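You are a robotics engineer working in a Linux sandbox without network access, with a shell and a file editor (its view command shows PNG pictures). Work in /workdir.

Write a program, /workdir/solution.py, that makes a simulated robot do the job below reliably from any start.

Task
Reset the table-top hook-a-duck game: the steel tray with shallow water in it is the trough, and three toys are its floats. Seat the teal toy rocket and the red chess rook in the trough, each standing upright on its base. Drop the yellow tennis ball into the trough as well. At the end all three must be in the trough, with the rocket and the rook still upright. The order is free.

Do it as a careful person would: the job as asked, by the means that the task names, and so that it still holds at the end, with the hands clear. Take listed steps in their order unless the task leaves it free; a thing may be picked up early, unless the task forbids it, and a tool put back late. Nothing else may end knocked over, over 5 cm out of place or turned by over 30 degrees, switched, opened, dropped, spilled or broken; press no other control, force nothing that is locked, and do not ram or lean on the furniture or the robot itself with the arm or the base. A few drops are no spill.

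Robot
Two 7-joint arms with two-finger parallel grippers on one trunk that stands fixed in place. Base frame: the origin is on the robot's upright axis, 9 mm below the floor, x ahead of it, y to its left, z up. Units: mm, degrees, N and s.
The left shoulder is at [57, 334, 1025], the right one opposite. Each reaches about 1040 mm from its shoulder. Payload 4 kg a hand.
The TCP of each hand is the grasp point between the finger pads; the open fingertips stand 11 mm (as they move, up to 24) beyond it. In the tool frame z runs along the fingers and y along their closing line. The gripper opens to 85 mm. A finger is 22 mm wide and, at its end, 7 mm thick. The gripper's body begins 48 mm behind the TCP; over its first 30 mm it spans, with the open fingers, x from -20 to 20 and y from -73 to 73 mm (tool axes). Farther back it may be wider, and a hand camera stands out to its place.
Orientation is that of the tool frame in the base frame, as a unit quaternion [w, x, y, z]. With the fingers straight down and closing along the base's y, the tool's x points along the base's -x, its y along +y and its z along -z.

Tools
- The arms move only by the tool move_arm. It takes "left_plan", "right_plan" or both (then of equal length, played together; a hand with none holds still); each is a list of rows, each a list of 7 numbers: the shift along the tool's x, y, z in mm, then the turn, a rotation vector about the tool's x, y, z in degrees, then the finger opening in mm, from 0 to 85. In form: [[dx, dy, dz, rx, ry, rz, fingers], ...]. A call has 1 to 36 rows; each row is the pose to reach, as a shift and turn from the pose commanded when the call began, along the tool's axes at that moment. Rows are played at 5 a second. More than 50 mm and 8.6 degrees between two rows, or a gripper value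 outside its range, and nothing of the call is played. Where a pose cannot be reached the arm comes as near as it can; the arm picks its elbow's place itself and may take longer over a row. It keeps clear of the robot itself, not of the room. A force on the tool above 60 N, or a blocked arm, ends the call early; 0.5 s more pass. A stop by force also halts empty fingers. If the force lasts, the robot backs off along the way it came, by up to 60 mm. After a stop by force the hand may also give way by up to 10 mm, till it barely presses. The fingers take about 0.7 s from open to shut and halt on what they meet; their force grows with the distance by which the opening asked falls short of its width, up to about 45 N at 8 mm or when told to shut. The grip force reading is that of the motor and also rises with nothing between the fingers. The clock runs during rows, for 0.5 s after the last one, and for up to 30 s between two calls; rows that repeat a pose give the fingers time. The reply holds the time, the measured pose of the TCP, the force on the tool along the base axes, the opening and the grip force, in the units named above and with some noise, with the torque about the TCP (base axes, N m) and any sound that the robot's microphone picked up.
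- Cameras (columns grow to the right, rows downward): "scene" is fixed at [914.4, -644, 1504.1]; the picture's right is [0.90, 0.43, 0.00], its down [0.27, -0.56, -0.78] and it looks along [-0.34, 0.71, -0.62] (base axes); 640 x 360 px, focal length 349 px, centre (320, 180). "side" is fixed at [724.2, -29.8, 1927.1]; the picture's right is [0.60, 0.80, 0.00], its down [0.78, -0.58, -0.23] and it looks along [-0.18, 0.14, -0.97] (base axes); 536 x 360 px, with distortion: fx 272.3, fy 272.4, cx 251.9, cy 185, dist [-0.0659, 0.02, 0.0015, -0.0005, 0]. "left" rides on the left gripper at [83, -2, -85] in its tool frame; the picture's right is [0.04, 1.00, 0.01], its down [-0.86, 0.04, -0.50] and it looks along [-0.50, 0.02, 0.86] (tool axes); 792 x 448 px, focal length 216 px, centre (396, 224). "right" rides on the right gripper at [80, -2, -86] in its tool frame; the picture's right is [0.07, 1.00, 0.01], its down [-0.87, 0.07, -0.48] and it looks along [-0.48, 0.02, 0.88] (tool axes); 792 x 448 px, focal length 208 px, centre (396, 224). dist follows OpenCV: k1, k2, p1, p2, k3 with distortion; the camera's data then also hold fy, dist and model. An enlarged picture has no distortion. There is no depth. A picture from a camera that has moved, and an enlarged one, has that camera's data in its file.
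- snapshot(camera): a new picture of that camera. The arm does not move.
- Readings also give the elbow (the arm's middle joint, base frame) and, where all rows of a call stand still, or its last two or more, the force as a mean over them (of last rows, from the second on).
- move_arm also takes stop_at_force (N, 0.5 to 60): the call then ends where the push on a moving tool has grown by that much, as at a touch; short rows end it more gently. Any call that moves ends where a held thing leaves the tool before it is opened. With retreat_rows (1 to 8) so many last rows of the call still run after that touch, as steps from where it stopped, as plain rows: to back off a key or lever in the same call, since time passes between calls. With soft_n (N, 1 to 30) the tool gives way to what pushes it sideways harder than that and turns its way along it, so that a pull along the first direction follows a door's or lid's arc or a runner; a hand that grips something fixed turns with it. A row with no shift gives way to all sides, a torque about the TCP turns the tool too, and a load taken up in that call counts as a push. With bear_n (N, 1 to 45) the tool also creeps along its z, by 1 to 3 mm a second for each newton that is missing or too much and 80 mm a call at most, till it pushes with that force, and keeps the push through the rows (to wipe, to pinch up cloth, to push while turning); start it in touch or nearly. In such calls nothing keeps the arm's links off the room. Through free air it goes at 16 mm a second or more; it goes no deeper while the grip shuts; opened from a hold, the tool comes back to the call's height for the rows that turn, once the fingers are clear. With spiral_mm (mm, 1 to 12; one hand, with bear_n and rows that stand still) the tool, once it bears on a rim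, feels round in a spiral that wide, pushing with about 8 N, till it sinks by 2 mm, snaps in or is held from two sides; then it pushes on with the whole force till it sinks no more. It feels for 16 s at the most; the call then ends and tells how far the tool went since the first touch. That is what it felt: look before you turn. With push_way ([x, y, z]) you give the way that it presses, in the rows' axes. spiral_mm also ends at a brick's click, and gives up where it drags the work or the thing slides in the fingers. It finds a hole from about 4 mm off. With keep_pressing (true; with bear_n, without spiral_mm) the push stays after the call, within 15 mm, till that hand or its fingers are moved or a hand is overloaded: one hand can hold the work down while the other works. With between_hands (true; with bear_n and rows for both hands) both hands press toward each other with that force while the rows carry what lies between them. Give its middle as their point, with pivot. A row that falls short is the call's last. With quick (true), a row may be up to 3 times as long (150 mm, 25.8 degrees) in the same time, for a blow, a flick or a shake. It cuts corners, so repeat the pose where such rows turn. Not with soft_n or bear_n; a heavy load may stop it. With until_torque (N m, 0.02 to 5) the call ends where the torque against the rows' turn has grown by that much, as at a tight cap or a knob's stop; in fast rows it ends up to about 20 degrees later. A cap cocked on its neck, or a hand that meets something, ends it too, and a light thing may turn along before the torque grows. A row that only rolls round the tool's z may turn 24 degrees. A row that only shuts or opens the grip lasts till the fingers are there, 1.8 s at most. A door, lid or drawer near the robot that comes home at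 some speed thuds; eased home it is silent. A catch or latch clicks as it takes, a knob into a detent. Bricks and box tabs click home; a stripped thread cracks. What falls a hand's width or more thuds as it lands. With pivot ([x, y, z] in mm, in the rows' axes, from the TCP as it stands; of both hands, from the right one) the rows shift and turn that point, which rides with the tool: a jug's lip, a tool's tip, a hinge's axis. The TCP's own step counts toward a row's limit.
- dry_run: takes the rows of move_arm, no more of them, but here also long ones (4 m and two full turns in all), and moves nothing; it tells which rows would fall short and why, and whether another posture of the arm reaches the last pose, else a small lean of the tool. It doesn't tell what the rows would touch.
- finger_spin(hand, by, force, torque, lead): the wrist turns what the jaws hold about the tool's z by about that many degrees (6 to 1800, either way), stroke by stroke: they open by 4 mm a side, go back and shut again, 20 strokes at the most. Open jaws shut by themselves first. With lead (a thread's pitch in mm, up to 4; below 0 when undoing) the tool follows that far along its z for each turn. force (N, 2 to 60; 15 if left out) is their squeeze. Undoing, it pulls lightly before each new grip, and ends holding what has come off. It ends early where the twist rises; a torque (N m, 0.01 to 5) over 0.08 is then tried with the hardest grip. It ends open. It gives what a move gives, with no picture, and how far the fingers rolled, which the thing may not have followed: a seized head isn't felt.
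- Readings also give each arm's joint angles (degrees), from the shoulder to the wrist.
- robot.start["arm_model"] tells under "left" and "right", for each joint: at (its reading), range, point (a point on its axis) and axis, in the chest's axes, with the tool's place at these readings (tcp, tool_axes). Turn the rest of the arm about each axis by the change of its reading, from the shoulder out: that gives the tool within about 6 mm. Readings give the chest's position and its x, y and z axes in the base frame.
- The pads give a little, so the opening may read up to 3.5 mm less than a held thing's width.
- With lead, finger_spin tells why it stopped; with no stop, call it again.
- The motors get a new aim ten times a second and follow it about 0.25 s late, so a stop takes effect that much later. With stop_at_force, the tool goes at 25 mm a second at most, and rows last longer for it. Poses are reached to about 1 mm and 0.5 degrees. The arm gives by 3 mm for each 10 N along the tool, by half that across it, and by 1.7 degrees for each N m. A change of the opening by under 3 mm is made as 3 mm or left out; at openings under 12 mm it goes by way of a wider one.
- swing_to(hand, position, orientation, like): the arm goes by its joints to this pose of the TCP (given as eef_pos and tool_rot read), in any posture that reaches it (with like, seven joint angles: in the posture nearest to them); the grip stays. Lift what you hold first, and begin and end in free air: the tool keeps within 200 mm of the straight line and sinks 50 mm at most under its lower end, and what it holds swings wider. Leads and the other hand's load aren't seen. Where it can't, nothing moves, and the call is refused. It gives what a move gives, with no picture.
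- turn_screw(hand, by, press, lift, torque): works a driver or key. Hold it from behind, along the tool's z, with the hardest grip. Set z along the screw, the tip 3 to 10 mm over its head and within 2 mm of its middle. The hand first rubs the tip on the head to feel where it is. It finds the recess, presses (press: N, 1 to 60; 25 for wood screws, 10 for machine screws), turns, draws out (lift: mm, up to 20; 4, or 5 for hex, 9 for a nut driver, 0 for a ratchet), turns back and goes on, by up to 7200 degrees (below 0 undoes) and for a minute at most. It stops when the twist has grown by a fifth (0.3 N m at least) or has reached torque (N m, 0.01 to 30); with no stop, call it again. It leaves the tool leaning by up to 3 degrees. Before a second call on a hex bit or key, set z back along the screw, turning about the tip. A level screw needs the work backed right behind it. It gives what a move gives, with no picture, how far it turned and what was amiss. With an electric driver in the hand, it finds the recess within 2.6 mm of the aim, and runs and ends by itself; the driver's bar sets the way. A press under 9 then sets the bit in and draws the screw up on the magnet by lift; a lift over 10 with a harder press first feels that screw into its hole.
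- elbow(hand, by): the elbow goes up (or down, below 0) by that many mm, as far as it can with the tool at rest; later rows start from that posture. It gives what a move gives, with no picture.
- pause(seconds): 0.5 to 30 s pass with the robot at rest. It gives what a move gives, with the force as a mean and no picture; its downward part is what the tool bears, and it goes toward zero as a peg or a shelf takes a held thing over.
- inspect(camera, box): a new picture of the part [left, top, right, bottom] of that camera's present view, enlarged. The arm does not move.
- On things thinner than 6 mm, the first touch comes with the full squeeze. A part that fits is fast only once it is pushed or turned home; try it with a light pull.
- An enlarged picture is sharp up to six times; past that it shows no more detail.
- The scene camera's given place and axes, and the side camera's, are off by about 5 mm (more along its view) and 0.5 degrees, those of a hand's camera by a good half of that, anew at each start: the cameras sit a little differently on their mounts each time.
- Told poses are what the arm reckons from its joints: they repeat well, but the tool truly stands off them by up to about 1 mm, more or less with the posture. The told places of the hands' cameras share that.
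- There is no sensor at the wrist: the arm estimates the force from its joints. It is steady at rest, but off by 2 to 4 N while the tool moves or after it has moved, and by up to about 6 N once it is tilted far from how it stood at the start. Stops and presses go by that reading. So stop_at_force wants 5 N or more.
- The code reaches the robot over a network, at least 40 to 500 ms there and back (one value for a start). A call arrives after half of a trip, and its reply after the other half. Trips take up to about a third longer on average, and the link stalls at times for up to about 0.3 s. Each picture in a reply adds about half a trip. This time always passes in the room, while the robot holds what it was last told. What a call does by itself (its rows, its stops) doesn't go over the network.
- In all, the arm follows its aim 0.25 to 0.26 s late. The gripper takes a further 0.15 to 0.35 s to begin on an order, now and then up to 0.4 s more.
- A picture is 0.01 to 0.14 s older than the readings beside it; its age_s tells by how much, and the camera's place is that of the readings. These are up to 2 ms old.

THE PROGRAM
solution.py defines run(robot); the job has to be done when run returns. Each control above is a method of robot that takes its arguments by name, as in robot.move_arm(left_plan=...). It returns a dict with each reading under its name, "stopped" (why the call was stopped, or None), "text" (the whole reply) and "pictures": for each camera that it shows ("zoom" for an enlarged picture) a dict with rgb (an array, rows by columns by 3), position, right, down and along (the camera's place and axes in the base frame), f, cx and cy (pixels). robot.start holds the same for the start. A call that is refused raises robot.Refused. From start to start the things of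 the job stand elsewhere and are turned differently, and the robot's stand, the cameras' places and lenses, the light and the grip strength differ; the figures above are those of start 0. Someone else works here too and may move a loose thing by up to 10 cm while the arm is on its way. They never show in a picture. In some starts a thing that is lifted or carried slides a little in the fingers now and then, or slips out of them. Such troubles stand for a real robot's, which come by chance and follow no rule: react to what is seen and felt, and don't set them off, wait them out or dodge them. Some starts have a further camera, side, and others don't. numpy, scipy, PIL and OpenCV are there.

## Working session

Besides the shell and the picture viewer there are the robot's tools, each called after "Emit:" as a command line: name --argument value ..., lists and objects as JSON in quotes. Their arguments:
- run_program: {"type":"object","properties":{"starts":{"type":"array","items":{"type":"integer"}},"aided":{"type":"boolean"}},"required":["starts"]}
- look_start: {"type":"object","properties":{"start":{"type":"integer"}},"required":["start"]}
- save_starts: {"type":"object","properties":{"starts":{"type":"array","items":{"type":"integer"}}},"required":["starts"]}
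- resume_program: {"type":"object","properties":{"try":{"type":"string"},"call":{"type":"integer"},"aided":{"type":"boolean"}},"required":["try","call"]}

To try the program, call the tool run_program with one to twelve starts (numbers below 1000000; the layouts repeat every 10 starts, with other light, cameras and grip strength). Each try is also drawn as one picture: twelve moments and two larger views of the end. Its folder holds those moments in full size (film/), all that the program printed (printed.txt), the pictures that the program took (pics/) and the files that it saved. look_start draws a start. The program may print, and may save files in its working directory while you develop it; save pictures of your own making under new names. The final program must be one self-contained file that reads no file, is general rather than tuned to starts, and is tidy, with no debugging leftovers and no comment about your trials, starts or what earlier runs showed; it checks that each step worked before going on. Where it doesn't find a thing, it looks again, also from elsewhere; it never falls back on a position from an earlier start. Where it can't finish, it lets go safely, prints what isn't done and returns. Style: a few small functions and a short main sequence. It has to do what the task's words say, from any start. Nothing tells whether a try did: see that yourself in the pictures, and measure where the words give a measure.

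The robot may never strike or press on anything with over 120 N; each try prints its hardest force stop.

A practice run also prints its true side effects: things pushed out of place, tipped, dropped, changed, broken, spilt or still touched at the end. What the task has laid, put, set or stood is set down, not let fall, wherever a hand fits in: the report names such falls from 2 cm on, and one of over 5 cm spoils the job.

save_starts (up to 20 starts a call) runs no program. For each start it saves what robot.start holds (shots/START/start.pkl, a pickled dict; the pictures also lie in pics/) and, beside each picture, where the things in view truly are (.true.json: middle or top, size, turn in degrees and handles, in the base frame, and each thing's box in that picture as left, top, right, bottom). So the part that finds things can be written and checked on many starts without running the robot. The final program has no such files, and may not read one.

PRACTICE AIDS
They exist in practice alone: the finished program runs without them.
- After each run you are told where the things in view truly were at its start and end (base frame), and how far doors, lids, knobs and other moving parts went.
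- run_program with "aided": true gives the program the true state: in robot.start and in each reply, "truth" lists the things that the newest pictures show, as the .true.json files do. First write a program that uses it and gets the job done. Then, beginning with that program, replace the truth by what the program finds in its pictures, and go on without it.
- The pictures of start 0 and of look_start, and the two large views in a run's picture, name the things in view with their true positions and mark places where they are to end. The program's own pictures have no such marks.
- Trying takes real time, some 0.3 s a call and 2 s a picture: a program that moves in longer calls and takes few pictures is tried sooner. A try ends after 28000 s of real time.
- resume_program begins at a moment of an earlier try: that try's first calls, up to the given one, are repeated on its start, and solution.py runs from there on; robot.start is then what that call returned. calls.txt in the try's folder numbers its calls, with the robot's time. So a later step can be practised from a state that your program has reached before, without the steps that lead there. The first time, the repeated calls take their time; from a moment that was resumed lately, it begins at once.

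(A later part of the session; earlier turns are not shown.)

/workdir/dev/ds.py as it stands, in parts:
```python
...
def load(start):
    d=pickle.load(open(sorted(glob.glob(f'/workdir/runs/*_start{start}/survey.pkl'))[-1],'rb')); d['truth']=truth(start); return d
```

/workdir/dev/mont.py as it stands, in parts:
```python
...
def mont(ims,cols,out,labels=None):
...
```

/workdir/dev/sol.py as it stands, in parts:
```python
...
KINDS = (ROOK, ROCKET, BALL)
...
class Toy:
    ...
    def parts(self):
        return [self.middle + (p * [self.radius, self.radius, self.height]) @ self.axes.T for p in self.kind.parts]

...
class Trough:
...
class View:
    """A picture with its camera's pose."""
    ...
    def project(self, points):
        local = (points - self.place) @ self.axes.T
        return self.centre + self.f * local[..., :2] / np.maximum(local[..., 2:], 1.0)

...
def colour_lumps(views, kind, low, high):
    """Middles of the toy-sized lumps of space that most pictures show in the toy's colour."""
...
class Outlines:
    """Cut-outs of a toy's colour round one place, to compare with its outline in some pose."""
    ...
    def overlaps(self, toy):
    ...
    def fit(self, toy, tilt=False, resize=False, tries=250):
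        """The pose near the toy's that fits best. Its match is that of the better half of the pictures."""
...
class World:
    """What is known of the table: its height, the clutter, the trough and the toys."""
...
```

```bash
cd /workdir; cat dev/c_act.py; cat dev/d_debug.py; cat dev/build.sh
```

```text
# ---------------------------------------------------------------- moving and looking

SURVEY_HEIGHT = 1210.0
# x, y, yaw and tilt of the left hand; the right one mirrors them. The last is where a hand waits.
SURVEY = [(620, 520, -45, 40), (560, 380, 20, 18), (690, 350, -15, 24), (660, 190, -40, 35), (590, 30, -25, 22),
          (420, -90, 10, 45), (510, 140, 20, 22), (500, 270, -65, 42), (440, 540, -45, 35)]
EASY_POSTURE = [-35, 15, 0, 70, -20, 90, 70]


class Setback(Exception):
    """A step didn't work."""


def survey_pose(hand, stop=SURVEY[-1]):
    x, y, yaw, tilt = stop
    return pose_at([x, y * SIDES[hand], SURVEY_HEIGHT], pointing(yaw * SIDES[hand], tilt))


def timed(path, step):
    """The path as one pose a row, at most this many mm apart, starting and ending gently."""
    places, turns = path[:, :3, 3], Rotation.from_matrix(path[:, :3, :3])
    rows = np.maximum(np.linalg.norm(np.diff(places, axis=0), axis=1) / step,
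                      np.degrees((turns[:-1].inv() * turns[1:]).magnitude()) / 7)
    marks = np.r_[0, np.cumsum(rows + 1e-6)]
    count = int(marks[-1]) + 3
    pace = np.minimum(np.minimum(np.arange(1, count + 1), np.arange(count, 0, -1)), 3)
    at = np.minimum(np.cumsum(pace) / pace.sum() * marks[-1], marks[-1])
    return pose_at(np.transpose([np.interp(at, marks, c) for c in places.T]), Slerp(marks, turns)(at).as_matrix())


class Body:
    """The robot, with its latest readings and its cameras' mounting errors."""

    def __init__(self, robot):
        self.robot, self.state, self.mounts = robot, dict(robot.start), {}
        self.cameras = {name: View(name, picture) for name, picture in robot.start["pictures"].items()}
        self.first = {hand: self.pose(hand) for hand in SIDES}

    def pose(self, hand):
        w, x, y, z = self.state[hand + "_tool_rot"]
        return pose_at(self.state[hand + "_eef_pos"], Rotation.from_quat([x, y, z, w]).as_matrix())

    def corners(self, hand, goal):
        """The present pose and the goal, as corners of a path."""
        pose, joints = self.pose(hand), self.state[hand + "_joint angles"]
        return (np.r_[pose[:3, 3], lean_and_spin(hand, pose, joints[6])], np.r_[goal[:3, 3], lean_and_spin(hand, goal)])

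    def is_at(self, hand, goal, within=5):
        pose = self.pose(hand)
        return np.linalg.norm(pose[:3, 3] - goal[:3, 3]) < within and angle(pose[:3, :3].T, goal[:3, :3].T).max() < 3

    def holds(self, hand, toy):
        return .4 * toy.width < self.state[hand + "_width"] < 2 * toy.radius + 8

    def follow(self, hand, path, opening, step=40, **stops):
        """Move through the poses. Returns why the move was stopped, or None."""
        poses = timed(np.array([self.pose(hand), *path]), step)
        for part in np.array_split(poses, -(-len(poses) // 36)):
            steps = np.linalg.inv(self.pose(hand)) @ part
            rows = np.c_[steps[:, :3, 3], Rotation.from_matrix(steps[:, :3, :3]).as_rotvec(degrees=True)]
            self.state.update(self.robot.move_arm(**{hand + "_plan": np.insert(rows, 6, opening, 1).tolist()}, **stops))
            if self.state["stopped"]:
                break
        return self.state["stopped"]

    def fingers(self, hand, opening):
        self.state.update(self.robot.move_arm(**{hand + "_plan": [[0, 0, 0, 0, 0, 0, float(opening)]] * 3}))

    def camera_now(self, name):
        view = copy.copy(self.cameras[name])
        if name in SIDES:
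            moved = self.pose(name) @ np.linalg.inv(self.first[name])
            view.place, view.axes = moved[:3, :3] @ view.place + moved[:3, 3], view.axes @ moved[:3, :3].T
        return view

    def enlarge(self, name, box):
        view = View(name, self.robot.inspect(camera=name, box=[int(b) for b in box])["pictures"]["zoom"])
        view.correct(self.mounts.get(name, np.zeros(6)))
        return view

    def look_ahead(self, hand):
        """All that a hand's camera sees past the fingertips."""
        camera = self.camera_now(hand)
        bottom = camera.project((self.pose(hand) @ [11, 0, 11, 1])[:3])[1] - 8
        half = bottom * camera.size[0] / camera.size[1] / 2
        return self.enlarge(hand, [camera.size[0] / 2 - half, 0, camera.size[0] / 2 + half, bottom])

    def look_with(self, name, point, radius):
        camera = self.camera_now(name)
        pixels = camera.project(point + BALL.parts[0] * [radius, radius, 2 * radius])
        return self.enlarge(name, np.clip([pixels.min(0) - 12, pixels.max(0) + 12], 0, camera.size).ravel())

    def look_at(self, point, radius):
        """Enlarged pictures of a place from every camera that faces it."""
        return [self.look_with(name, point, radius) for name in self.cameras if self.camera_now(name).sees(point)]

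    def blockers(self, world, kind):
        """Spheres over all that is known to stand between the cameras and a toy."""
        poses = {hand: self.pose(hand) for hand in SIDES}
        hands = [placed(poses[hand], hand_spheres(min(self.state[hand + "_width"], 85))) for hand in SIDES]
        return np.concatenate([world.blockers(kind), *hands, *(arm_posture(hand, poses[hand])[1] for hand in SIDES)])


def travel(body, world, hand, goal, opening=85, held=None):
    """Take the hand to a pose along a clear path."""
    if held:
        spheres, kind = np.r_[hand_spheres(held.width), held.spheres() + [0, 0, 0, 4]], held.kind
    else:
        spheres, kind = hand_spheres(85), None
    path, cost = route(world, hand, *body.corners(hand, goal), spheres, kind)
    if cost > max(BLOCKED, 1.2 * world.cost(hand, np.array([body.pose(hand), goal]), spheres, kind).max()):
        raise Setback(f"no clear path for the {hand} hand")
    stopped = body.follow(hand, path, 0 if held else opening, 30 if held else 40)
    if stopped or not body.is_at(hand, goal, 12):
        raise Setback(f"the {hand} hand didn't arrive ({stopped or 'out of reach'})")


def park(body, world, hand):
    """Bring an empty hand to where it waits, and unwind the arm there if need be."""
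    goal = survey_pose(hand)
    if world is None:
        body.follow(hand, path_through(hand, body.corners(hand, goal)), 85)
    elif not body.is_at(hand, goal, 15):
        travel(body, world, hand, goal)
    if abs(body.state[hand + "_joint angles"][2]) > 50 or not body.is_at(hand, goal, 15):
        x, y, z, w = Rotation.from_matrix(goal[:3, :3]).as_quat()
        body.state.update(body.robot.swing_to(hand=hand, position=goal[:3, 3].tolist(), orientation=[w, x, y, z],
                                              like=EASY_POSTURE))


def rise(body, hand, height, opening):
    """Go straight up to this height, giving way toward the shoulder only where the reach ends."""
    pose = body.pose(hand)
    if pose[2, 3] < height - 3:
        return body.follow(hand, path_through(hand, body.corners(hand, raised(pose, 1.1 * (height - pose[2, 3]))), 11)[:-1],
                           opening, 18)
    return None


# ---------------------------------------------------------------- getting to know the table

def settled(toy):
    """A toy that seems to lean a little on a level surface stands upright."""
    if toy.lean > 12:
        return toy
    return replace(toy, axes=turn("z", np.degrees(np.arctan2(toy.axes[1, 0], toy.axes[0, 0]))))


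def survey_views(body, world, shift):
    for hand in SIDES:
        park(body, world, hand)
    views = [v for v in body.look_at(np.array([750.0, 30.0, 750.0]), 400) if v.camera not in SIDES]
    for hand in SIDES:
        for stop in [np.add(stop, shift) for stop in SURVEY[:-1]] + SURVEY[-1:]:
            body.follow(hand, path_through(hand, body.corners(hand, survey_pose(hand, stop))), 85)
            views.append(body.look_ahead(hand))
    return views


def understand(views, old):
    """The world that the pictures show. The old one, if any, lends its table height and sizes."""
    nothing, toys = np.zeros((0, 4)), {}
    first = None if old else next(filter(None, (find_toy(views, k, 600, 940, nothing) for k in (BALL, ROOK))), None)
    if not (old or first):
        raise Setback("no toy is in sight")
    table = old.table if old else first.bottom - 3
    trough = find_trough(views, table, old and old.trough)
    if trough.match < GOOD_RIM:
        raise Setback("the trough isn't in sight")
    for kind in KINDS:
        toy = find_toy(views, kind, table - 10, table + 120, trough.spheres(table), old and old.toys.get(kind))
        if toy:
            toys[kind] = settled(toy)
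    if not old:
        table = np.median([table] + [toy.bottom for kind, toy in toys.items() if kind is not BALL])
    return World(table, height_map(views, table), trough, toys)


def survey(body, old=None):
    """Look the table over with both hands; if something is missing, look again from other places."""
    views, world = [], None
    for shift in ([0, 0, 0, 0], [-25, -60, 15, -6]):
        views += survey_views(body, old, shift)
        body.mounts = body.mounts or mounting_errors(views)
        try:
            world = understand(views, old)
            if len(world.toys) == len(KINDS):
                break
        except Setback as setback:
            print("Looking over the table:", setback)
    if world is None:
        raise Setback("the trough and the toys weren't found")
    return world


def recheck_trough(body, world):
    """Look at the trough again. Returns by how much its corners have moved."""
    old, views = world.trough, body.look_at(world.trough.rim, 190)
    new = max(fit_trough(views, old, False), find_trough(views, world.table, old), key=lambda t: t.match)
    if new.match < .7 * GOOD_RIM:
        raise Setback("the trough can't be made out")
    world.trough = replace(new, yaw=old.yaw + (new.yaw - old.yaw + 90) % 180 - 90)
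    shift = np.linalg.norm(world.trough.outline()[0] - old.outline()[0], axis=-1).max()
    for kind, toy in world.toys.items():
        if shift > 4 and old.holds(toy):
            middle = world.trough.rim + turn("z", world.trough.yaw) @ old.local(toy.middle)
            world.toys[kind] = replace(toy, middle=middle)
    return shift


def recheck_toy(body, world, kind):
    """Look at a toy again, then farther round it if it isn't there. Returns by how much it has moved."""
    old, blockers = world.toys[kind], body.blockers(world, kind)
    views = body.look_at(old.middle, 80)
    toy = Outlines(views, old, blockers).fit(old, tilt=True, resize=not world.trough.holds(old), tries=500)
    if toy.match < .86 or np.linalg.norm(toy.middle - old.middle) > 10:
        views += body.look_at(old.middle, 260)
        toy = find_toy(views, kind, world.table - 10, world.table + 120, blockers, old)
    if toy is None:
        del world.toys[kind]
        raise Setback(f"the {kind.name} isn't near where it was")
    world.toys[kind] = settled(toy)
    return np.linalg.norm(world.toys[kind].spheres()[:, :3] - old.spheres()[:, :3], axis=1).max()


def in_hand(body, world, hand, held):
    """How the toy now sits in the fingers, in the tool frame."""
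    pose = body.pose(hand)
    toy = held.seen_from(np.linalg.inv(pose))
    outlines = Outlines(body.look_at(toy.middle, 75), toy, body.blockers(world, toy.kind))
    fitted = outlines.fit(toy, tilt=True, tries=500)
    better = fitted.match > GOOD_MATCH and outlines.overlaps(fitted).mean() > outlines.overlaps(toy).mean() + .06
    return fitted.seen_from(pose) if better else held


# ---------------------------------------------------------------- moving a toy

def approach(body, world, kind, mirror):
    """Bring a hand over the toy, following it if it has moved. Returns the plan that holds."""
    for _ in range(4):
        plan = plan_move(world, world.toys[kind], mirror)
        if plan.cost > 3 * BLOCKED:
            raise Setback(f"there is no safe way to move the {kind.name}")
        before, grasp = world.toys[kind], grasps(world.toys[kind])[plan.grasp]
        park(body, world, "left" if plan.hand == "right" else "right")
        travel(body, world, plan.hand, raised(grasp, HOVER))
        if recheck_toy(body, world, kind) < 8:
            world.toys[kind] = replace(world.toys[kind], axes=before.axes)
            return plan
    raise Setback(f"the {kind.name} keeps moving")


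def pick_up(body, world, plan, toy):
    """Grip the toy under the hand and lift it. Returns the toy in the tool frame."""
    hand, grasp, opening = plan.hand, grasps(toy)[plan.grasp], opening_for(toy, 24)
    body.follow(hand, [raised(grasp, HOVER - 10)], opening, 5)
    if body.follow(hand, [grasp], opening, 5, stop_at_force=10) or not body.is_at(hand, grasp):
        raise Setback(f"the hand didn't get down round the {toy.kind.name}")
    view = [body.look_with(hand, toy.middle, 75)]
    if Outlines(view, toy, body.blockers(world, toy.kind)).overlaps(toy).sum() < .5:
        raise Setback(f"the {toy.kind.name} isn't between the fingers")
    held = toy.seen_from(body.pose(hand))
    body.fingers(hand, 0)
    if not body.holds(hand, toy):
        raise Setback(f"the fingers missed the {toy.kind.name}")
    rise(body, hand, grasp[2, 3] + HOVER, 0)
    return replace(held, middle=held.middle * [1, 0, 1])


def lower(body, world, hand, pose, held):
    """Lower the held toy till it rests, or to the height from which the ball is to drop."""
    drop = held.seen_from(np.linalg.inv(pose)).bottom > world.table + FLOOR + 4
    stopped = body.follow(hand, [raised(pose, HOVER - 10), raised(pose, 12)], 0, 5, stop_at_force=9)
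    stopped = stopped or body.follow(hand, [raised(pose, 0 if drop else -14)], 0, 2, stop_at_force=6)
    if not body.holds(hand, held):
        raise Setback(f"the {held.kind.name} slipped out")
    if body.pose(hand)[2, 3] > pose[2, 3] + 8 or not (stopped or drop):
        raise Setback(f"the {held.kind.name} didn't come to rest where it should")


def bring(body, world, plan, held, mirror, into_trough):
    """Carry the toy over its goal, look again, and lower it. Returns the toy as it then stands."""
    hand = plan.hand
    for looks in range(5):
        goals = trough_goals(world, held, mirror, 12) if into_trough else table_goals(world, held, plan.goal.axes)
        pose, cost = put_pose(world, hand, held, goals, body.pose(hand))
        if cost > 2 * BLOCKED:
            raise Setback(f"there is no room to set the {held.kind.name} down")
        near = np.linalg.norm(raised(pose, HOVER)[:3, 3] - body.pose(hand)[:3, 3]) < 20
        travel(body, world, hand, raised(pose, HOVER), held=held)
        if looks and near:
            lower(body, world, hand, pose, held)
            return held.seen_from(np.linalg.inv(body.pose(hand)))
        recheck_trough(body, world)
        held = in_hand(body, world, hand, held)
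    raise Setback("the trough keeps moving")


def put_down(body, world, plan, held, mirror):
    """Set the toy down as planned or, failing that twice, on the table; then let go and back off."""
    hand, kind = plan.hand, held.kind
    for attempt in range(4):
        if body.holds(hand, held):
            try:
                world.toys[kind] = bring(body, world, plan, held, mirror, attempt < 2 and world.trough.holds(plan.goal))
                break
            except Setback as setback:
                print(f"Putting the {kind.name} down:", setback)
                rise(body, hand, world.table + 140, 0)
        world.toys[kind] = held.resting(np.r_[body.pose(hand)[:2, 3], world.table], np.eye(3))
    opening = min(85, body.state[hand + "_width"] + 13)
    body.fingers(hand, opening)
    rise(body, hand, world.table + 150, opening)
    body.fingers(hand, 85)


def move_toy(body, world, kind, mirror):
    plan = approach(body, world, kind, mirror)
    toy = world.toys[kind]
    try:
        held = pick_up(body, world, plan, toy)
    except Setback:
        body.fingers(plan.hand, opening_for(toy, 24))
        rise(body, plan.hand, world.table + 150, opening_for(toy, 24))
        raise
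    put_down(body, world, plan, held, mirror)
    recheck_trough(body, world)
    for other in [k for k, t in world.toys.items() if k is kind or world.trough.holds(t)]:
        recheck_toy(body, world, other)


def reset_game(body, world):
    """Move toys till all three are seen in the trough, or nothing more can be done."""
    mirror, tries = choose_mirror(world), dict.fromkeys(KINDS, 0)
    while waiting := [k for k in KINDS if not world.is_done(k) and tries[k] < 8]:
        kind = waiting[0]
        try:
            if kind in world.toys:
                tries[kind] += 1
                move_toy(body, world, kind, mirror)
            else:
                tries[kind] += 3
                world = survey(body, world)
        except (Setback, body.robot.Refused) as setback:
            print(f"Moving the {kind.name}:", setback)
    return world


def run(robot):
    body, world = Body(robot), None
    try:
        for hand in SIDES:
            rise(body, hand, SURVEY_HEIGHT - 40, 85)
        world = reset_game(body, survey(body))
        for hand in SIDES:
            park(body, world, hand)
    except (Setback, robot.Refused) as setback:
        print("Stopping:", setback)
    missing = [kind.name for kind in KINDS if not (world and world.is_done(kind))]
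    print("Not done: " + ", ".join(missing) if missing else "Done: all three toys are in the trough.")


# ======== dev logging wrapper
import pickle, time
np.set_printoptions(precision=1, suppress=True, linewidth=250)
_B = {}
def _log(*a):
    print(f"[{_B['b'].state.get('time', 0):.0f} #{_B['r'].n}]" if 'b' in _B else '', *a, file=open('log.txt', 'a'))
def _f(x):
    if isinstance(x, Toy): return f"{x.kind.name}{x.middle} lean {x.lean:.0f} head {np.degrees(np.arctan2(x.axes[1,2],x.axes[0,2])):.0f} d{2*x.radius:.0f} h{x.height:.0f} m{x.match:.2f}"
    if isinstance(x, Trough): return f"trough{x.rim} yaw {x.yaw:.1f} {2*x.half} m{x.match:.2f}"
    if isinstance(x, Plan): return f"{x.hand} cost {x.cost:.2f} pitch {PITCHES[x.grasp[0]]} yaw {YAWS[x.grasp[1]]} goal {x.goal.middle} lean {x.goal.lean:.0f}"
    if isinstance(x, World): return f"table {x.table:.1f} {_f(x.trough)} " + ' | '.join(map(_f, x.toys.values()))
    return str(x)
def _wrap(name, after):
    fn = globals()[name]
    def w(*a, **k):
        r = fn(*a, **k); after(r, *a); return r
    globals()[name] = w
def _dump(name, o): pickle.dump(o, open(f"{name}_{_B['r'].n}.pkl", 'wb'))
def _vd(v): return dict(camera=v.camera, png=cv2.imencode('.png', v.rgb)[1], f=v.f, centre=v.centre, told=v.told, place=v.place, axes=v.axes)
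def _td(t): return t and dict(kind=t.kind.name, middle=t.middle, axes=t.axes, radius=t.radius, height=t.height)
def _wd(w): return dict(table=w.table, heights=w.heights, top=w.top, trough=(w.trough.rim, w.trough.yaw, w.trough.half), toys=[_td(t) for t in w.toys.values()])
def _und(r, views, old):
    _log('world', _f(r)); _dump('views', [_vd(v) for v in views]); _dump('world', _wd(r))
    cv2.imwrite(f"heights_{_B['r'].n}.png", cv2.applyColorMap(np.uint8(np.clip(r.heights / 350, 0, 1) ** .7 * 255), cv2.COLORMAP_TURBO)[::-1, ::-1])
def _tr(kind):
    return ' TRUE ' + str([(t['centre'], t.get('tilt')) for t in _B['r'].truth if kind in t['name'] and 'holder' not in t['name'] and 'centre' in t]) if _B['r'].truth else ''
_wrap('understand', _und)
_wrap('plan_move', lambda r, w, t, m: w is _B.get('w') and (_log('plan', t.kind.name, _f(r)), _dump('plan', (_wd(w), m))))
_wrap('recheck_trough', lambda r, b, w: _log(f'recheck {r:.1f}', _f(w.trough), _tr('steel')))
_wrap('recheck_toy', lambda r, b, w, k: _log(f'recheck {r:.1f}', _f(w.toys[k]), _tr(k.name)))
_wrap('find_toy', lambda r, v, k, lo, hi, bl, known=None: known and (_log('find', _f(r)), _dump('find', ([_vd(x) for x in v], lo, hi, bl, _td(known)))))
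_wrap('in_hand', lambda r, b, w, h, held: _log('in_hand', 'same' if r is held else f'CHANGED {r.middle - held.middle} {angle(r.axes[:, 2], held.axes[:, 2]):.1f}', _f(r.seen_from(np.linalg.inv(b.pose(h)))), _tr(r.kind.name)))
_wrap('put_pose', lambda r, w, h, *a: _log(f'put {r[1]:.2f}', r[0][:3, 3], lean_and_spin(h, r[0])))
_wrap('route', lambda r, w, h, *a: _log(f'  route {r[1]:.2f} top {r[0][:, 2, 3].max() - w.table:.0f}'))
_move_toy = move_toy
def move_toy(body, world, *a):
    _B['w'] = world; return _move_toy(body, world, *a)
class _R:
    def __init__(s, r): s.r, s.n, s.truth, s.start, s.Refused = r, 0, None, r.start, r.Refused
    def __getattr__(s, name):
        def call(**k):
            s.n += 1; o = getattr(s.r, name)(**k); s.truth = o.pop('truth', None)
            if name in ('move_arm', 'swing_to'):
                h = k.get('hand') or ('left' if 'left_plan' in k else 'right')
                extra = {a: b for a, b in o.items() if a not in s.start and 'allow' not in a}
                _log('   mv' if name == 'move_arm' else '   swing', h, o[h + '_eef_pos'], 'w', o[h + '_width'], 'F', o[h + '_ft_force'], 'J', [round(j) for j in o[h + '_joint angles']], 'STOP ' + str(o['stopped']) if o['stopped'] else '', ('EXTRA ' + str(extra)) if extra else '')
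            return o
        return call
_Body = Body
def Body(r):
    _B['b'] = _Body(r); return _B['b']
_run = run
def run(robot):
    t = time.time(); _B['r'] = _R(robot); _run(_B['r']); _log('real', time.time() - t)
#!/bin/sh
cd /workdir/dev; cat a_see.py b_plan.py c_act.py > sol.py
if [ "$1" = final ]; then cp sol.py ../solution.py; else cat sol.py d_debug.py $1 > ../solution.py; fi
python3 -m py_compile ../solution.py; rm -rf ../__pycache__
```

```bash
cd /workdir/runs/007_start34; ls; cut -c1-260 log.txt
```

```text
calls.txt
film
film.png
find_152.pkl
find_160.pkl
find_201.pkl
heights_201.png
heights_44.png
log.txt
pics
plan_115.pkl
plan_44.pkl
plan_78.pkl
printed.txt
solution.py
views_201.pkl
views_44.pkl
world_201.pkl
world_44.pkl
[0 #1]    mv left [277.3, 602.2, 1169.6] w 85.3 F [-0.8, 0.2, -2.1] J [-51, 5, 1, 79, 0, 96, -128]  
[2 #2]    mv right [446.8, -103.4, 1170.1] w 85.3 F [0.4, 0.8, 0.7] J [15, 21, -25, 59, 9, 101, 143]  
[4 #3]    mv left [440.3, 541.2, 1210.0] w 85.3 F [0.6, 0.2, -1.1] J [-70, 17, -25, 68, -28, 96, 88]  
[12 #4]    mv right [439.9, -540.8, 1209.8] w 85.3 F [0.6, 1.7, 4.0] J [-41, 15, 17, 69, -39, 102, 97]  
[17 #9]    mv left [620.4, 518.5, 1209.8] w 85.3 F [0.3, 0.5, 1.2] J [-48, 35, -25, 44, -24, 91, 70]  
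[21 #11]    mv left [559.4, 380.9, 1210.6] w 85.3 F [-0.4, -0.1, 0.0] J [-9, 14, -10, 63, 8, 86, -19]  
[25 #13]    mv left [690.3, 349.1, 1209.1] w 85.3 F [-0.6, -0.2, 0.6] J [-13, 32, -19, 38, 5, 88, 14]  
[28 #15]    mv left [659.0, 190.8, 1210.7] w 85.3 F [-0.9, 0.2, -1.2] J [-14, 24, -30, 59, -5, 69, 30]  
[31 #17]    mv left [589.9, 29.7, 1209.1] w 85.3 F [0.2, 1.6, -0.5] J [22, 29, -20, 44, 14, 87, -11]  
[33 #19]    mv left [420.2, -90.0, 1211.6] w 85.3 F [1.6, -1.5, -0.5] J [81, 23, 16, 64, 38, 84, -79]  
[36 #21]    mv left [510.7, 139.8, 1209.8] w 85.3 F [-1.4, -1.8, -1.9] J [48, 14, 20, 64, 12, 87, -47]  
[39 #23]    mv left [499.4, 270.2, 1210.9] w 85.3 F [0.3, 1.5, -1.4] J [3, 8, 28, 83, -46, 89, 89]  
[44 #25]    mv left [440.6, 540.6, 1210.9] w 85.3 F [-0.2, -2.1, -0.8] J [-26, 17, 40, 70, -45, 106, 101]  
[47 #27]    mv right [620.1, -519.7, 1210.3] w 85.3 F [-0.9, -0.8, 3.5] J [-33, 32, 12, 45, -47, 98, 79]  
[49 #29]    mv right [559.8, -380.4, 1209.8] w 85.3 F [2.0, -1.3, 2.1] J [17, 14, 28, 64, -4, 85, -10]  
[53 #31]    mv right [691.0, -350.4, 1209.5] w 85.3 F [-0.8, 0.3, 2.3] J [1, 31, 18, 39, -20, 89, 24]  
[56 #33]    mv right [659.0, -189.5, 1211.2] w 85.3 F [2.1, -1.5, 2.8] J [9, 21, 10, 60, -26, 72, 42]  
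[59 #35]    mv right [590.5, -30.8, 1208.5] w 85.3 F [0.8, 0.1, 2.8] J [37, 28, 15, 45, -6, 86, -1]  
[61 #37]    mv right [418.7, 89.4, 1211.8] w 85.3 F [0.4, 0.0, 3.0] J [103, 28, 56, 65, 16, 77, -65]  
[64 #39]    mv right [510.8, -140.7, 1209.5] w 85.3 F [0.3, 2.5, 1.8] J [70, 18, 56, 66, -2, 86, -38]  
[67 #41]    mv right [499.6, -269.5, 1211.0] w 85.3 F [0.3, 1.1, 3.7] J [22, 10, 52, 83, -50, 94, 93]  
[72 #43]    mv right [439.1, -540.0, 1211.1] w 85.3 F [-0.5, 1.5, 3.2] J [-15, 19, 58, 70, -50, 111, 105]  
[75 #44] world table 744.8 trough[625.  178.1 814.3] yaw 79.8 [161.6 130.3] m0.45 rook[700.9 -63.  772.6] lean 0 head 0 d32 h54 m0.93 | rocket[768.7 273.7 789.7] lean 0 head 0 d56 h92 m0.92 | ball[ 915.5 -152.2  784.3] lean 0 head 0 d75 h75 m0.95
[75 #44] plan rook left cost 0.27 pitch 20 yaw -67.5 goal [646.4 128.3 774.9] lean 0
[75 #45]    swing right [439.8, -540.4, 1209.5] w 85.3 F [0.6, -0.5, 1.3] J [-52, 15, 2, 69, -36, 100, 94]  
[109 #45]   route 0.00 top 455
[109 #46]    mv left [701.3, -61.2, 896.8] w 85.3 F [0.5, -0.7, -0.9] J [32, 59, 21, 43, -34, 68, 54]  
[115 #50] recheck 0.9 rook[701.2 -62.6 772.9] lean 0 head 0 d34 h56 m0.95  TRUE [([702.0, -64.0, 771.0], 0)]
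[115 #51]    mv left [699.7, -59.8, 882.0] w 51.2 F [-0.4, -0.8, 0.6] J [33, 59, 20, 45, -34, 65, 54]  
[119 #52]    mv left [700.2, -59.1, 797.8] w 51.2 F [0.8, -0.6, 0.3] J [32, 64, 18, 50, -35, 56, 58]  
[124 #54]    mv left [700.3, -59.5, 797.6] w 29.6 F [1.3, 0.0, -1.7] J [32, 64, 17, 49, -35, 57, 58]  EXTRA {'left_mean force': [1.38, -0.3, -1.07], 'right_mean force': [-0.83, -0.36, 2.81]}
[126 #55]    mv left [700.3, -60.1, 893.8] w 29.6 F [0.8, -1.7, -2.3] J [32, 59, 20, 42, -34, 68, 54]  
[129 #55] put 0.09 [645.1 138.6 800.6] [-13.7 -14.7 -43.2]
[129 #55]   route 0.00 top 151
[129 #56]    mv left [644.8, 138.4, 895.1] w 29.6 F [2.0, -2.2, 0.2] J [28, 39, 25, 86, -38, 46, 58]  
[132 #60] recheck 0.7 trough[625.5 178.1 814.3] yaw 79.6 [161.6 130.3] m0.32  TRUE [([626.0, 178.0, 778.0], 0)]
[132 #64] in_hand same rook[647.5 135.8 870.2] lean 0 head 127 d34 h56 m0.95  TRUE [([648.0, 135.0, 868.0], 0)]
[132 #64] put 0.08 [645.5 138.5 800.6] [-13.7 -14.7 -43.2]
[132 #64]   route 0.00 top 151
[132 #65]    mv left [644.6, 138.6, 896.1] w 29.6 F [1.5, -1.5, -0.5] J [29, 39, 26, 86, -38, 46, 56]  
[139 #66]    mv left [645.4, 138.5, 811.3] w 29.6 F [1.3, 0.3, 0.4] J [25, 46, 20, 90, -45, 36, 65]  
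[144 #67]    mv left [646.0, 138.2, 801.9] w 29.6 F [1.1, 0.5, 1.6] J [24, 47, 19, 90, -45, 34, 66] STOP stopped in row 10 (left hand): the force on the tool changed by as much as was asked; the commanded pose now lies on the row's line, as far along as the to
[146 #68]    mv left [645.9, 138.3, 801.8] w 42.9 F [0.9, 0.6, 0.9] J [24, 47, 19, 90, -45, 34, 66]  EXTRA {'left_mean force': [1.1, 0.5, 0.92], 'right_mean force': [-0.56, -0.23, 2.56]}
[148 #69]    mv left [645.7, 138.2, 895.2] w 42.9 F [0.9, -1.1, -2.0] J [27, 39, 24, 86, -38, 46, 57]  
[151 #70]    mv left [645.8, 138.2, 894.7] w 85.3 F [0.8, -1.2, -2.1] J [27, 39, 24, 86, -38, 46, 57]  EXTRA {'left_mean force': [0.94, -1.26, -2.07], 'right_mean force': [-0.55, -0.25, 2.58]}
[153 #74] recheck 1.1 trough[625.8 177.8 814.3] yaw 79.9 [161.6 130.3] m0.33  TRUE [([626.0, 178.0, 778.0], 0)]
[153 #78] recheck 1.1 rook[648.8 135.2 778. ] lean 0 head 0 d34 h56 m0.89  TRUE [([649.0, 135.0, 775.0], 0)]
[153 #78] plan rocket left cost 0.01 pitch 10 yaw -127.5 goal [596.5 146.8 793.9] lean 0
[153 #78]   route 0.00 top 156
[153 #79]    mv left [766.5, 274.4, 902.2] w 85.3 F [-0.8, -1.2, -2.5] J [13, 58, 32, 44, -34, 76, 40]  
[162 #83] recheck 0.9 rocket[768.8 273.9 789.7] lean 0 head 0 d59 h94 m0.95  TRUE [([770.0, 274.0, 791.0], 0)]
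[162 #84]    mv left [766.3, 276.1, 891.0] w 54.3 F [-0.1, -1.7, -1.7] J [13, 58, 32, 45, -34, 74, 40]  
[166 #85]    mv left [767.1, 274.6, 805.3] w 54.3 F [1.8, -0.8, 0.3] J [13, 63, 31, 51, -36, 64, 44]  
[171 #87]    mv left [767.4, 274.6, 805.9] w 31.7 F [1.7, -0.6, 0.2] J [13, 63, 31, 51, -36, 64, 44]  EXTRA {'left_mean force': [1.78, -0.7, 0.29], 'right_mean force': [-0.94, -0.11, 2.87]}
[174 #88]    mv left [766.8, 275.4, 901.0] w 31.7 F [0.9, -1.0, -3.3] J [12, 58, 31, 44, -33, 76, 40]  
[176 #88] put 0.10 [594.9 147.7 810.4] [ -4.8  -8.6 -28.9]
[176 #88]   route 0.00 top 167
[176 #89]    mv left [594.7, 146.5, 905.3] w 31.7 F [1.3, 0.8, 0.0] J [39, 38, 36, 86, -30, 55, 34]  
[179 #93] recheck 1.0 trough[625.4 178.  814.3] yaw 79.7 [161.6 130.3] m0.35  TRUE [([626.0, 178.0, 778.0], 0)]
[179 #97] in_hand same rocket[596.3 145.6 889.7] lean 0 head 140 d59 h94 m0.95  TRUE [([597.0, 146.0, 890.0], 0)]
[179 #97] put 0.06 [594.4 148.1 810.4] [ -4.8  -8.6 -28.9]
[179 #97]   route 0.00 top 161
[179 #98]    mv left [595.1, 148.0, 905.2] w 31.7 F [0.4, -0.1, -0.5] J [39, 38, 36, 86, -30, 55, 34]  
[186 #99]    mv left [594.2, 148.8, 822.6] w 31.7 F [1.6, -0.9, -0.6] J [37, 44, 32, 91, -35, 44, 38]  
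[191 #100]    mv left [594.6, 148.2, 810.0] w 31.7 F [-0.5, -0.1, -1.4] J [36, 45, 30, 92, -36, 42, 40] STOP stopped in row 12 (left hand): the force on the tool changed by as much as was asked; the commanded pose now lies on the row's line, as far along as th
[194 #101]    mv left [594.7, 148.3, 810.0] w 44.7 F [-0.5, -0.3, -1.3] J [36, 45, 30, 92, -36, 42, 40]  EXTRA {'left_mean force': [-0.39, -0.33, -1.41], 'right_mean force': [-0.94, 0.07, 3.71]}
[196 #102]    mv left [594.1, 148.6, 895.4] w 44.7 F [0.7, -0.9, -2.3] J [38, 38, 34, 87, -30, 53, 34]  
[198 #103]    mv left [594.2, 148.6, 895.1] w 84.8 F [0.9, -0.7, -2.3] J [38, 38, 34, 87, -30, 53, 34]  EXTRA {'left_mean force': [0.86, -0.71, -2.2], 'right_mean force': [-0.94, 0.06, 3.69]}
[200 #107] recheck 0.6 trough[625.7 178.3 814.3] yaw 79.6 [161.6 130.3] m0.38  TRUE [([626.0, 178.0, 778.0], 0)]
[200 #111] recheck 0.7 rook[648.7 134.9 778.6] lean 0 head 0 d34 h56 m0.92  TRUE [([649.0, 135.0, 775.0], 0)]
[200 #115] recheck 2.2 rocket[596.3 147.  796.6] lean 0 head 0 d59 h94 m0.91  TRUE [([597.0, 147.0, 795.0], 0)]
[200 #115] plan ball right cost 0.34 pitch 45 yaw -15.0 goal [643.  206.3 784.5] lean 0
[200 #115]   route 0.00 top 465
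[200 #116]    mv left [439.7, 539.5, 1210.1] w 84.8 F [1.2, 0.8, -0.2] J [-22, 17, 46, 71, -46, 107, 102]  
[214 #116]   route 0.00 top 465
[214 #117]    mv right [911.3, -151.5, 884.6] w 85.3 F [-0.7, 0.4, 4.0] J [31, 68, 36, 44, -8, 36, -37]  
[219 #120] recheck 3.5 ball[ 917.1 -152.1  787.3] lean 0 head 0 d70 h70 m0.92  TRUE [([917.0, -153.0, 782.0], 0)]
[219 #121]    mv right [911.8, -150.6, 876.8] w 85.3 F [-1.1, -0.3, 3.5] J [31, 68, 36, 43, -8, 36, -37]  
[222 #122]    mv right [912.9, -151.4, 791.8] w 85.3 F [-0.8, 0.7, 2.9] J [31, 75, 36, 44, -9, 29, -40]  
[227 #124]    mv right [912.3, -151.0, 792.3] w 64.0 F [0.0, 0.5, 3.2] J [31, 75, 36, 45, -9, 28, -41]  EXTRA {'left_mean force': [1.84, 0.91, 0.19], 'right_mean force': [-0.26, 0.62, 3.13]}
[230 #125]    mv right [913.1, -151.1, 887.9] w 64.0 F [-0.7, 0.1, 0.3] J [30, 67, 35, 43, -8, 37, -37]  
[232 #125] put 0.25 [636.8 201.9 795.2] [ 12.2 -15.9  37.5]
[232 #125]   route 0.04 top 145
[232 #126]    mv right [636.0, 201.4, 889.6] w 64.0 F [0.1, -0.9, 1.3] J [46, 61, 11, 38, -9, 62, -2]  
[238 #130] recheck 0.5 trough[625.6 178.5 814.3] yaw 79.7 [161.6 130.3] m0.36  TRUE [([626.0, 178.0, 778.0], 0)]
[238 #134] in_hand CHANGED [-4.6 -1.7  1.6] 0.0 ball[633.6 201.7 880.6] lean 25 head 38 d70 h70 m0.95  TRUE [([635.0, 200.0, 879.0], 24)]
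[238 #134] put 0.20 [641.4 207.  791.4] [ 12.2 -15.9  37.5]
[238 #134]   route 0.09 top 155
[238 #135]    mv right [640.9, 206.5, 885.3] w 64.0 F [-0.7, -1.6, 3.1] J [46, 63, 11, 35, -9, 63, -3]  
[246 #136]    mv right [642.5, 207.5, 804.3] w 64.0 F [1.1, -0.5, 3.1] J [47, 67, 11, 42, -9, 52, -3]  
[250 #137]    mv right [641.2, 207.1, 786.0] w 63.7 F [0.4, -0.9, 4.6] J [46, 68, 10, 42, -9, 51, -2] STOP stopped in row 15 (right hand): the force on the tool changed by as much as was asked; the commanded pose now lies on the row's line, as far along as the
[254 #138]    mv right [641.3, 207.1, 786.0] w 76.7 F [0.6, -0.2, 3.7] J [46, 68, 10, 42, -9, 51, -2]  EXTRA {'left_mean force': [1.65, 0.97, -0.56], 'right_mean force': [0.49, -0.27, 3.8]}
[256 #139]    mv right [641.6, 207.7, 894.9] w 76.7 F [0.8, 0.3, 1.0] J [46, 63, 10, 33, -8, 64, -3]  
[258 #140]    mv right [641.3, 207.8, 894.5] w 84.8 F [1.0, -0.6, 1.3] J [46, 63, 10, 33, -8, 65, -3]  EXTRA {'left_mean force': [1.67, 0.95, -0.56], 'right_mean force': [1.02, -0.18, 1.52]}
[260 #144] recheck 0.5 trough[625.4 178.2 814.3] yaw 79.8 [161.6 130.3] m0.41  TRUE [([626.0, 178.0, 778.0], 0)]
[260 #152] find rook[648.4 135.3 779.5] lean 1 head 42 d34 h56 m0.85
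[260 #152] recheck 1.0 rook[648.4 135.3 779.5] lean 0 head 0 d34 h56 m0.85  TRUE [([649.0, 135.0, 776.0], 0)]
[260 #160] find None
[260 #160]   route 0.04 top 465
[260 #161]    mv right [441.7, -540.7, 1209.9] w 84.8 F [1.3, -1.1, 2.5] J [-45, 15, 12, 69, -38, 101, 95]  
[282 #166]    mv left [619.6, 519.9, 1209.0] w 84.8 F [-0.9, 0.3, -1.2] J [-22, 35, 40, 46, -64, 105, 85]  
[286 #168]    mv left [561.0, 379.6, 1210.9] w 84.8 F [-0.2, -1.1, -1.4] J [38, 20, 66, 64, -20, 88, 0]  
[290 #170]    mv left [689.8, 349.5, 1210.0] w 84.8 F [-0.6, 1.3, -1.0] J [12, 34, 49, 40, -41, 94, 32]  
[293 #172]    mv left [659.3, 190.2, 1209.8] w 84.8 F [0.9, 1.6, -0.7] J [27, 24, 43, 61, -43, 78, 50]  
[295 #174]    mv left [589.4, 30.5, 1209.3] w 84.8 F [0.1, 1.0, 0.1] J [52, 30, 49, 47, -27, 89, 9]  
[298 #176]    mv left [419.9, -89.8, 1211.4] w 84.8 F [-0.2, 0.1, 0.2] J [106, 31, 64, 65, 11, 76, -61]  
[301 #178]    mv left [510.4, 140.0, 1211.0] w 84.8 F [-1.3, -2.1, -0.6] J [72, 20, 62, 65, -5, 87, -35]  
[304 #180]    mv left [499.2, 270.1, 1209.6] w 84.8 F [2.3, 0.3, 0.5] J [21, 10, 51, 84, -50, 92, 93]  
[309 #182]    mv left [440.0, 540.2, 1210.5] w 84.8 F [0.5, 0.6, -1.4] J [-15, 20, 58, 70, -51, 111, 105]  
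[312 #184]    mv right [620.5, -519.7, 1209.8] w 84.8 F [-1.1, 0.1, 1.8] J [-35, 33, 8, 45, -44, 97, 78]  
[314 #186]    mv right [558.3, -380.3, 1211.1] w 84.8 F [1.3, -1.4, 1.7] J [11, 14, 20, 64, -1, 85, -12]  
[318 #188]    mv right [690.4, -350.2, 1208.0] w 84.8 F [0.0, -0.1, 2.6] J [-2, 31, 11, 39, -16, 89, 23]  
[321 #190]    mv right [659.6, -189.1, 1209.6] w 84.8 F [-0.2, -1.9, 3.0] J [5, 21, 3, 60, -22, 71, 40]  
[324 #192]    mv right [589.7, -30.0, 1209.4] w 84.8 F [1.8, -1.6, 2.5] J [34, 27, 8, 45, -2, 86, -3]  
[326 #194]    mv right [420.5, 89.0, 1211.1] w 84.8 F [0.1, 0.8, 3.4] J [99, 26, 48, 65, 22, 78, -69]  
[329 #196]    mv right [508.3, -140.3, 1210.1] w 84.8 F [0.3, 0.3, 3.1] J [67, 17, 50, 66, 2, 86, -40]  
[332 #198]    mv right [500.0, -270.0, 1209.7] w 84.8 F [0.0, -0.2, 2.6] J [13, 9, 40, 83, -48, 91, 92]  
[337 #200]    mv right [439.8, -539.6, 1210.8] w 84.8 F [0.2, 1.6, 2.2] J [-18, 19, 52, 70, -49, 110, 104]  
[340 #201] find rook[648.4 134.9 779.1] lean 2 head 47 d34 h56 m0.87
[340 #201] find ball[637.2 204.2 785.6] lean 0 head 0 d70 h70 m0.89
[340 #201] world table 744.8 trough[625.  178.2 814.3] yaw 79.7 [161.6 130.3] m0.47 rook[648.4 134.9 779.1] lean 0 head 0 d34 h56 m0.87 | rocket[596.  146.8 799.3] lean 0 head 0 d54 h91 m0.85 | ball[637.2 204.2 785.6] lean 0 head 0 d70 h70 m0.89
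[340 #202]    swing left [440.0, 539.6, 1210.4] w 84.8 F [-0.1, 0.6, -1.3] J [-50, 15, 4, 69, -36, 100, 94]  
[374 #203]    swing right [439.6, -539.6, 1209.7] w 84.8 F [0.5, 0.0, 1.5] J [-51, 15, 3, 69, -36, 100, 94]  
[377 #203] real 691.4358096122742
```

View /workdir/runs/007_start34/film.png

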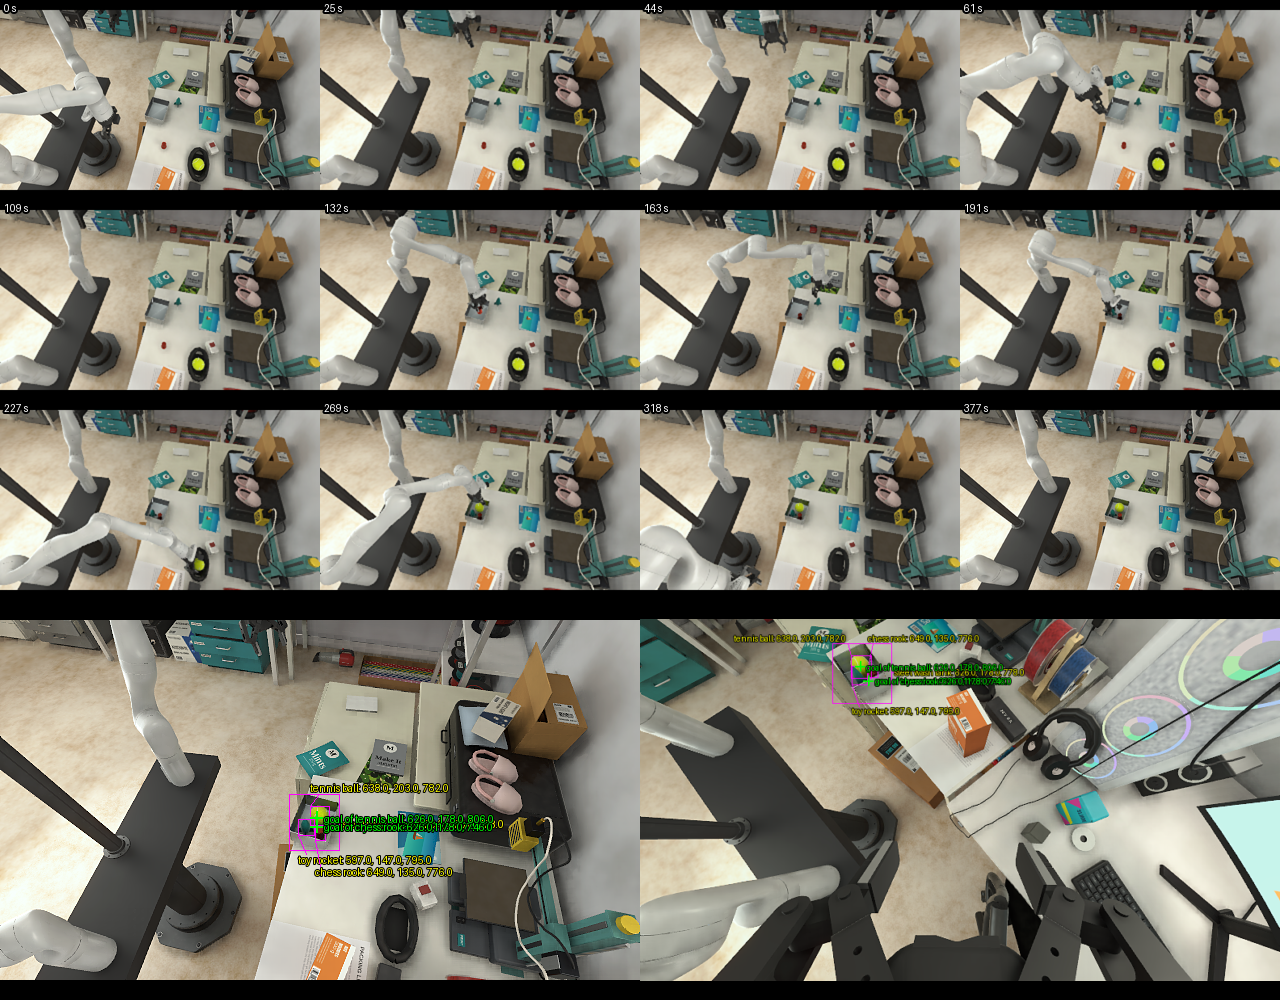

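```bash
cd /workdir/runs/007_start34; ls pics | tail -70 | grep png | tr '\n' ' '; cat ../../dev/mont.py; ls film
```

```text
175_zoom.png 176_zoom.png 177_zoom.png 178_zoom.png 179_zoom.png 180_zoom.png 182_zoom.png 183_zoom.png 184_zoom.png 185_zoom.png 186_zoom.png 187_zoom.png 188_zoom.png 190_zoom.png 191_zoom.png 192_zoom.png 193_zoom.png 196_zoom.png 198_zoom.png 200_zoom.png 202_zoom.png 204_zoom.png 207_zoom.png 209_zoom.png 211_zoom.png 213_zoom.png 215_zoom.png 218_zoom.png 220_zoom.png 222_zoom.png 224_zoom.png 226_zoom.png 228_zoom.png 231_zoom.png 233_zoom.png import sys,cv2,numpy as np
def mont(ims,cols,out,labels=None):
    h=max(i.shape[0] for i in ims); w=max(i.shape[1] for i in ims)
    rows=(len(ims)+cols-1)//cols
    M=np.zeros((rows*h,cols*w,3),np.uint8)
    for k,i in enumerate(ims):
        if i.ndim==2: i=cv2.cvtColor(i,cv2.COLOR_GRAY2BGR)
        i=np.ascontiguousarray(i).copy()
        if labels: cv2.putText(i,str(labels[k]),(3,14),0,0.5,(0,255,255),1)
        M[k//cols*h:k//cols*h+i.shape[0],k%cols*w:k%cols*w+i.shape[1]]=i
    cv2.imwrite(out,M)
if __name__=='__main__':
    mont([cv2.imread(f) for f in sys.argv[3:]],int(sys.argv[2]),sys.argv[1],sys.argv[3:])
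00_0s.png
01_25s.png
02_44s.png
03_61s.png
04_109s.png
05_132s.png
06_163s.png
07_191s.png
08_227s.png
09_269s.png
10_318s.png
11_377s.png
```

```bash
cd /workdir; cat > dev/ld.py <<'E'
import sys,pickle,glob,os; sys.path.insert(0,'/workdir/dev')
from sol import *
from mont import mont
np.set_printoptions(precision=2,suppress=True,linewidth=200)
K={k.name:k for k in KINDS}
def mkview(d):
    v=View.__new__(View); v.camera=d['camera']; v.rgb=cv2.imdecode(d['png'],1); v.f=d['f']; v.size=np.array(v.rgb.shape[1::-1]); v.centre=d['centre']; v.told=d['told']; v.place=d['place']; v.axes=d['axes']; return v
def mktoy(d): return d and Toy(K[d['kind']],d['middle'],d['axes'],d['radius'],d['height'])
def pk(f): return pickle.load(open(f,'rb'))
def mkworld(d):
    w=World.__new__(World); w.table=d['table']; w.heights=d['heights']; w.top=d['top']; w.trough=Trough(*d['trough']); w.toys={K[t['kind']]:mktoy(t) for t in d['toys']}
    w.gaps=np.float32(ndimage.distance_transform_edt(w.heights[::2,::2,None]<=np.arange(0,520,4),sampling=4)); return w
def draw(v,toys):
    im=np.ascontiguousarray(v.rgb[...,::-1]).copy()
    for t in toys:
        for p in t.parts(): cv2.polylines(im,[cv2.convexHull(np.int32(v.project(p)))],True,(255,0,255),1)
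    return im
def fs(x): return x and f"{x.kind.name}{x.middle} lean {x.lean:.0f} d{2*x.radius:.0f} h{x.height:.0f} m{x.match:.2f}"
E
cat > /tmp/a.py <<'E'
from ld import *
vs,lo,hi,bl,kn=pk('/workdir/runs/007_start34/find_160.pkl'); vs=[mkview(v) for v in vs]; kn=mktoy(kn)
o=Outlines(vs,kn,bl); print(o.overlaps(kn)); print(fs(o.fit(kn,True,False,500)))
print(colour_lumps(vs,kn.kind,lo,hi))
ims=[cv2.resize(draw(v,[kn]),(400,226)) for v in vs[:4]]
ims+=[cv2.resize(np.uint8(np.dstack([c[2],c[2],c[3]])*255),(226,226)) for c in o.cuts[:4]]
mont(ims,4,'/tmp/m.png')
E
PYTHONPATH=dev python3 /tmp/a.py
```

```text
Traceback (most recent call last):
  File "/tmp/a.py", line 1, in <module>
    from ld import *
  File "/workdir/dev/ld.py", line 2, in <module>
    from sol import *
  File "/workdir/dev/sol.py", line 12, in <module>
    import cv2
ModuleNotFoundError: No module named 'cv2'
```

View /tmp/m.png

```text
The path /tmp/m.png does not exist. Please provide a valid path.
```

```bash
cd /workdir; echo $PYTHONPATH; cp /tmp/a.py dev/a.py; python3 dev/a.py
```

```text
[0.78 0.4  0.5  0.49 0.79 0.4  0.43 0.48]
rocket[596.33 146.91 800.29] lean 4 d59 h94 m0.65
[array([668.  , 596.  , 794.76]), array([592.  , 140.  , 806.76]), array([564.  , 484.  , 770.76]), array([616.  , 528.  , 762.76]), array([692.  , 536.  , 734.76])]
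```

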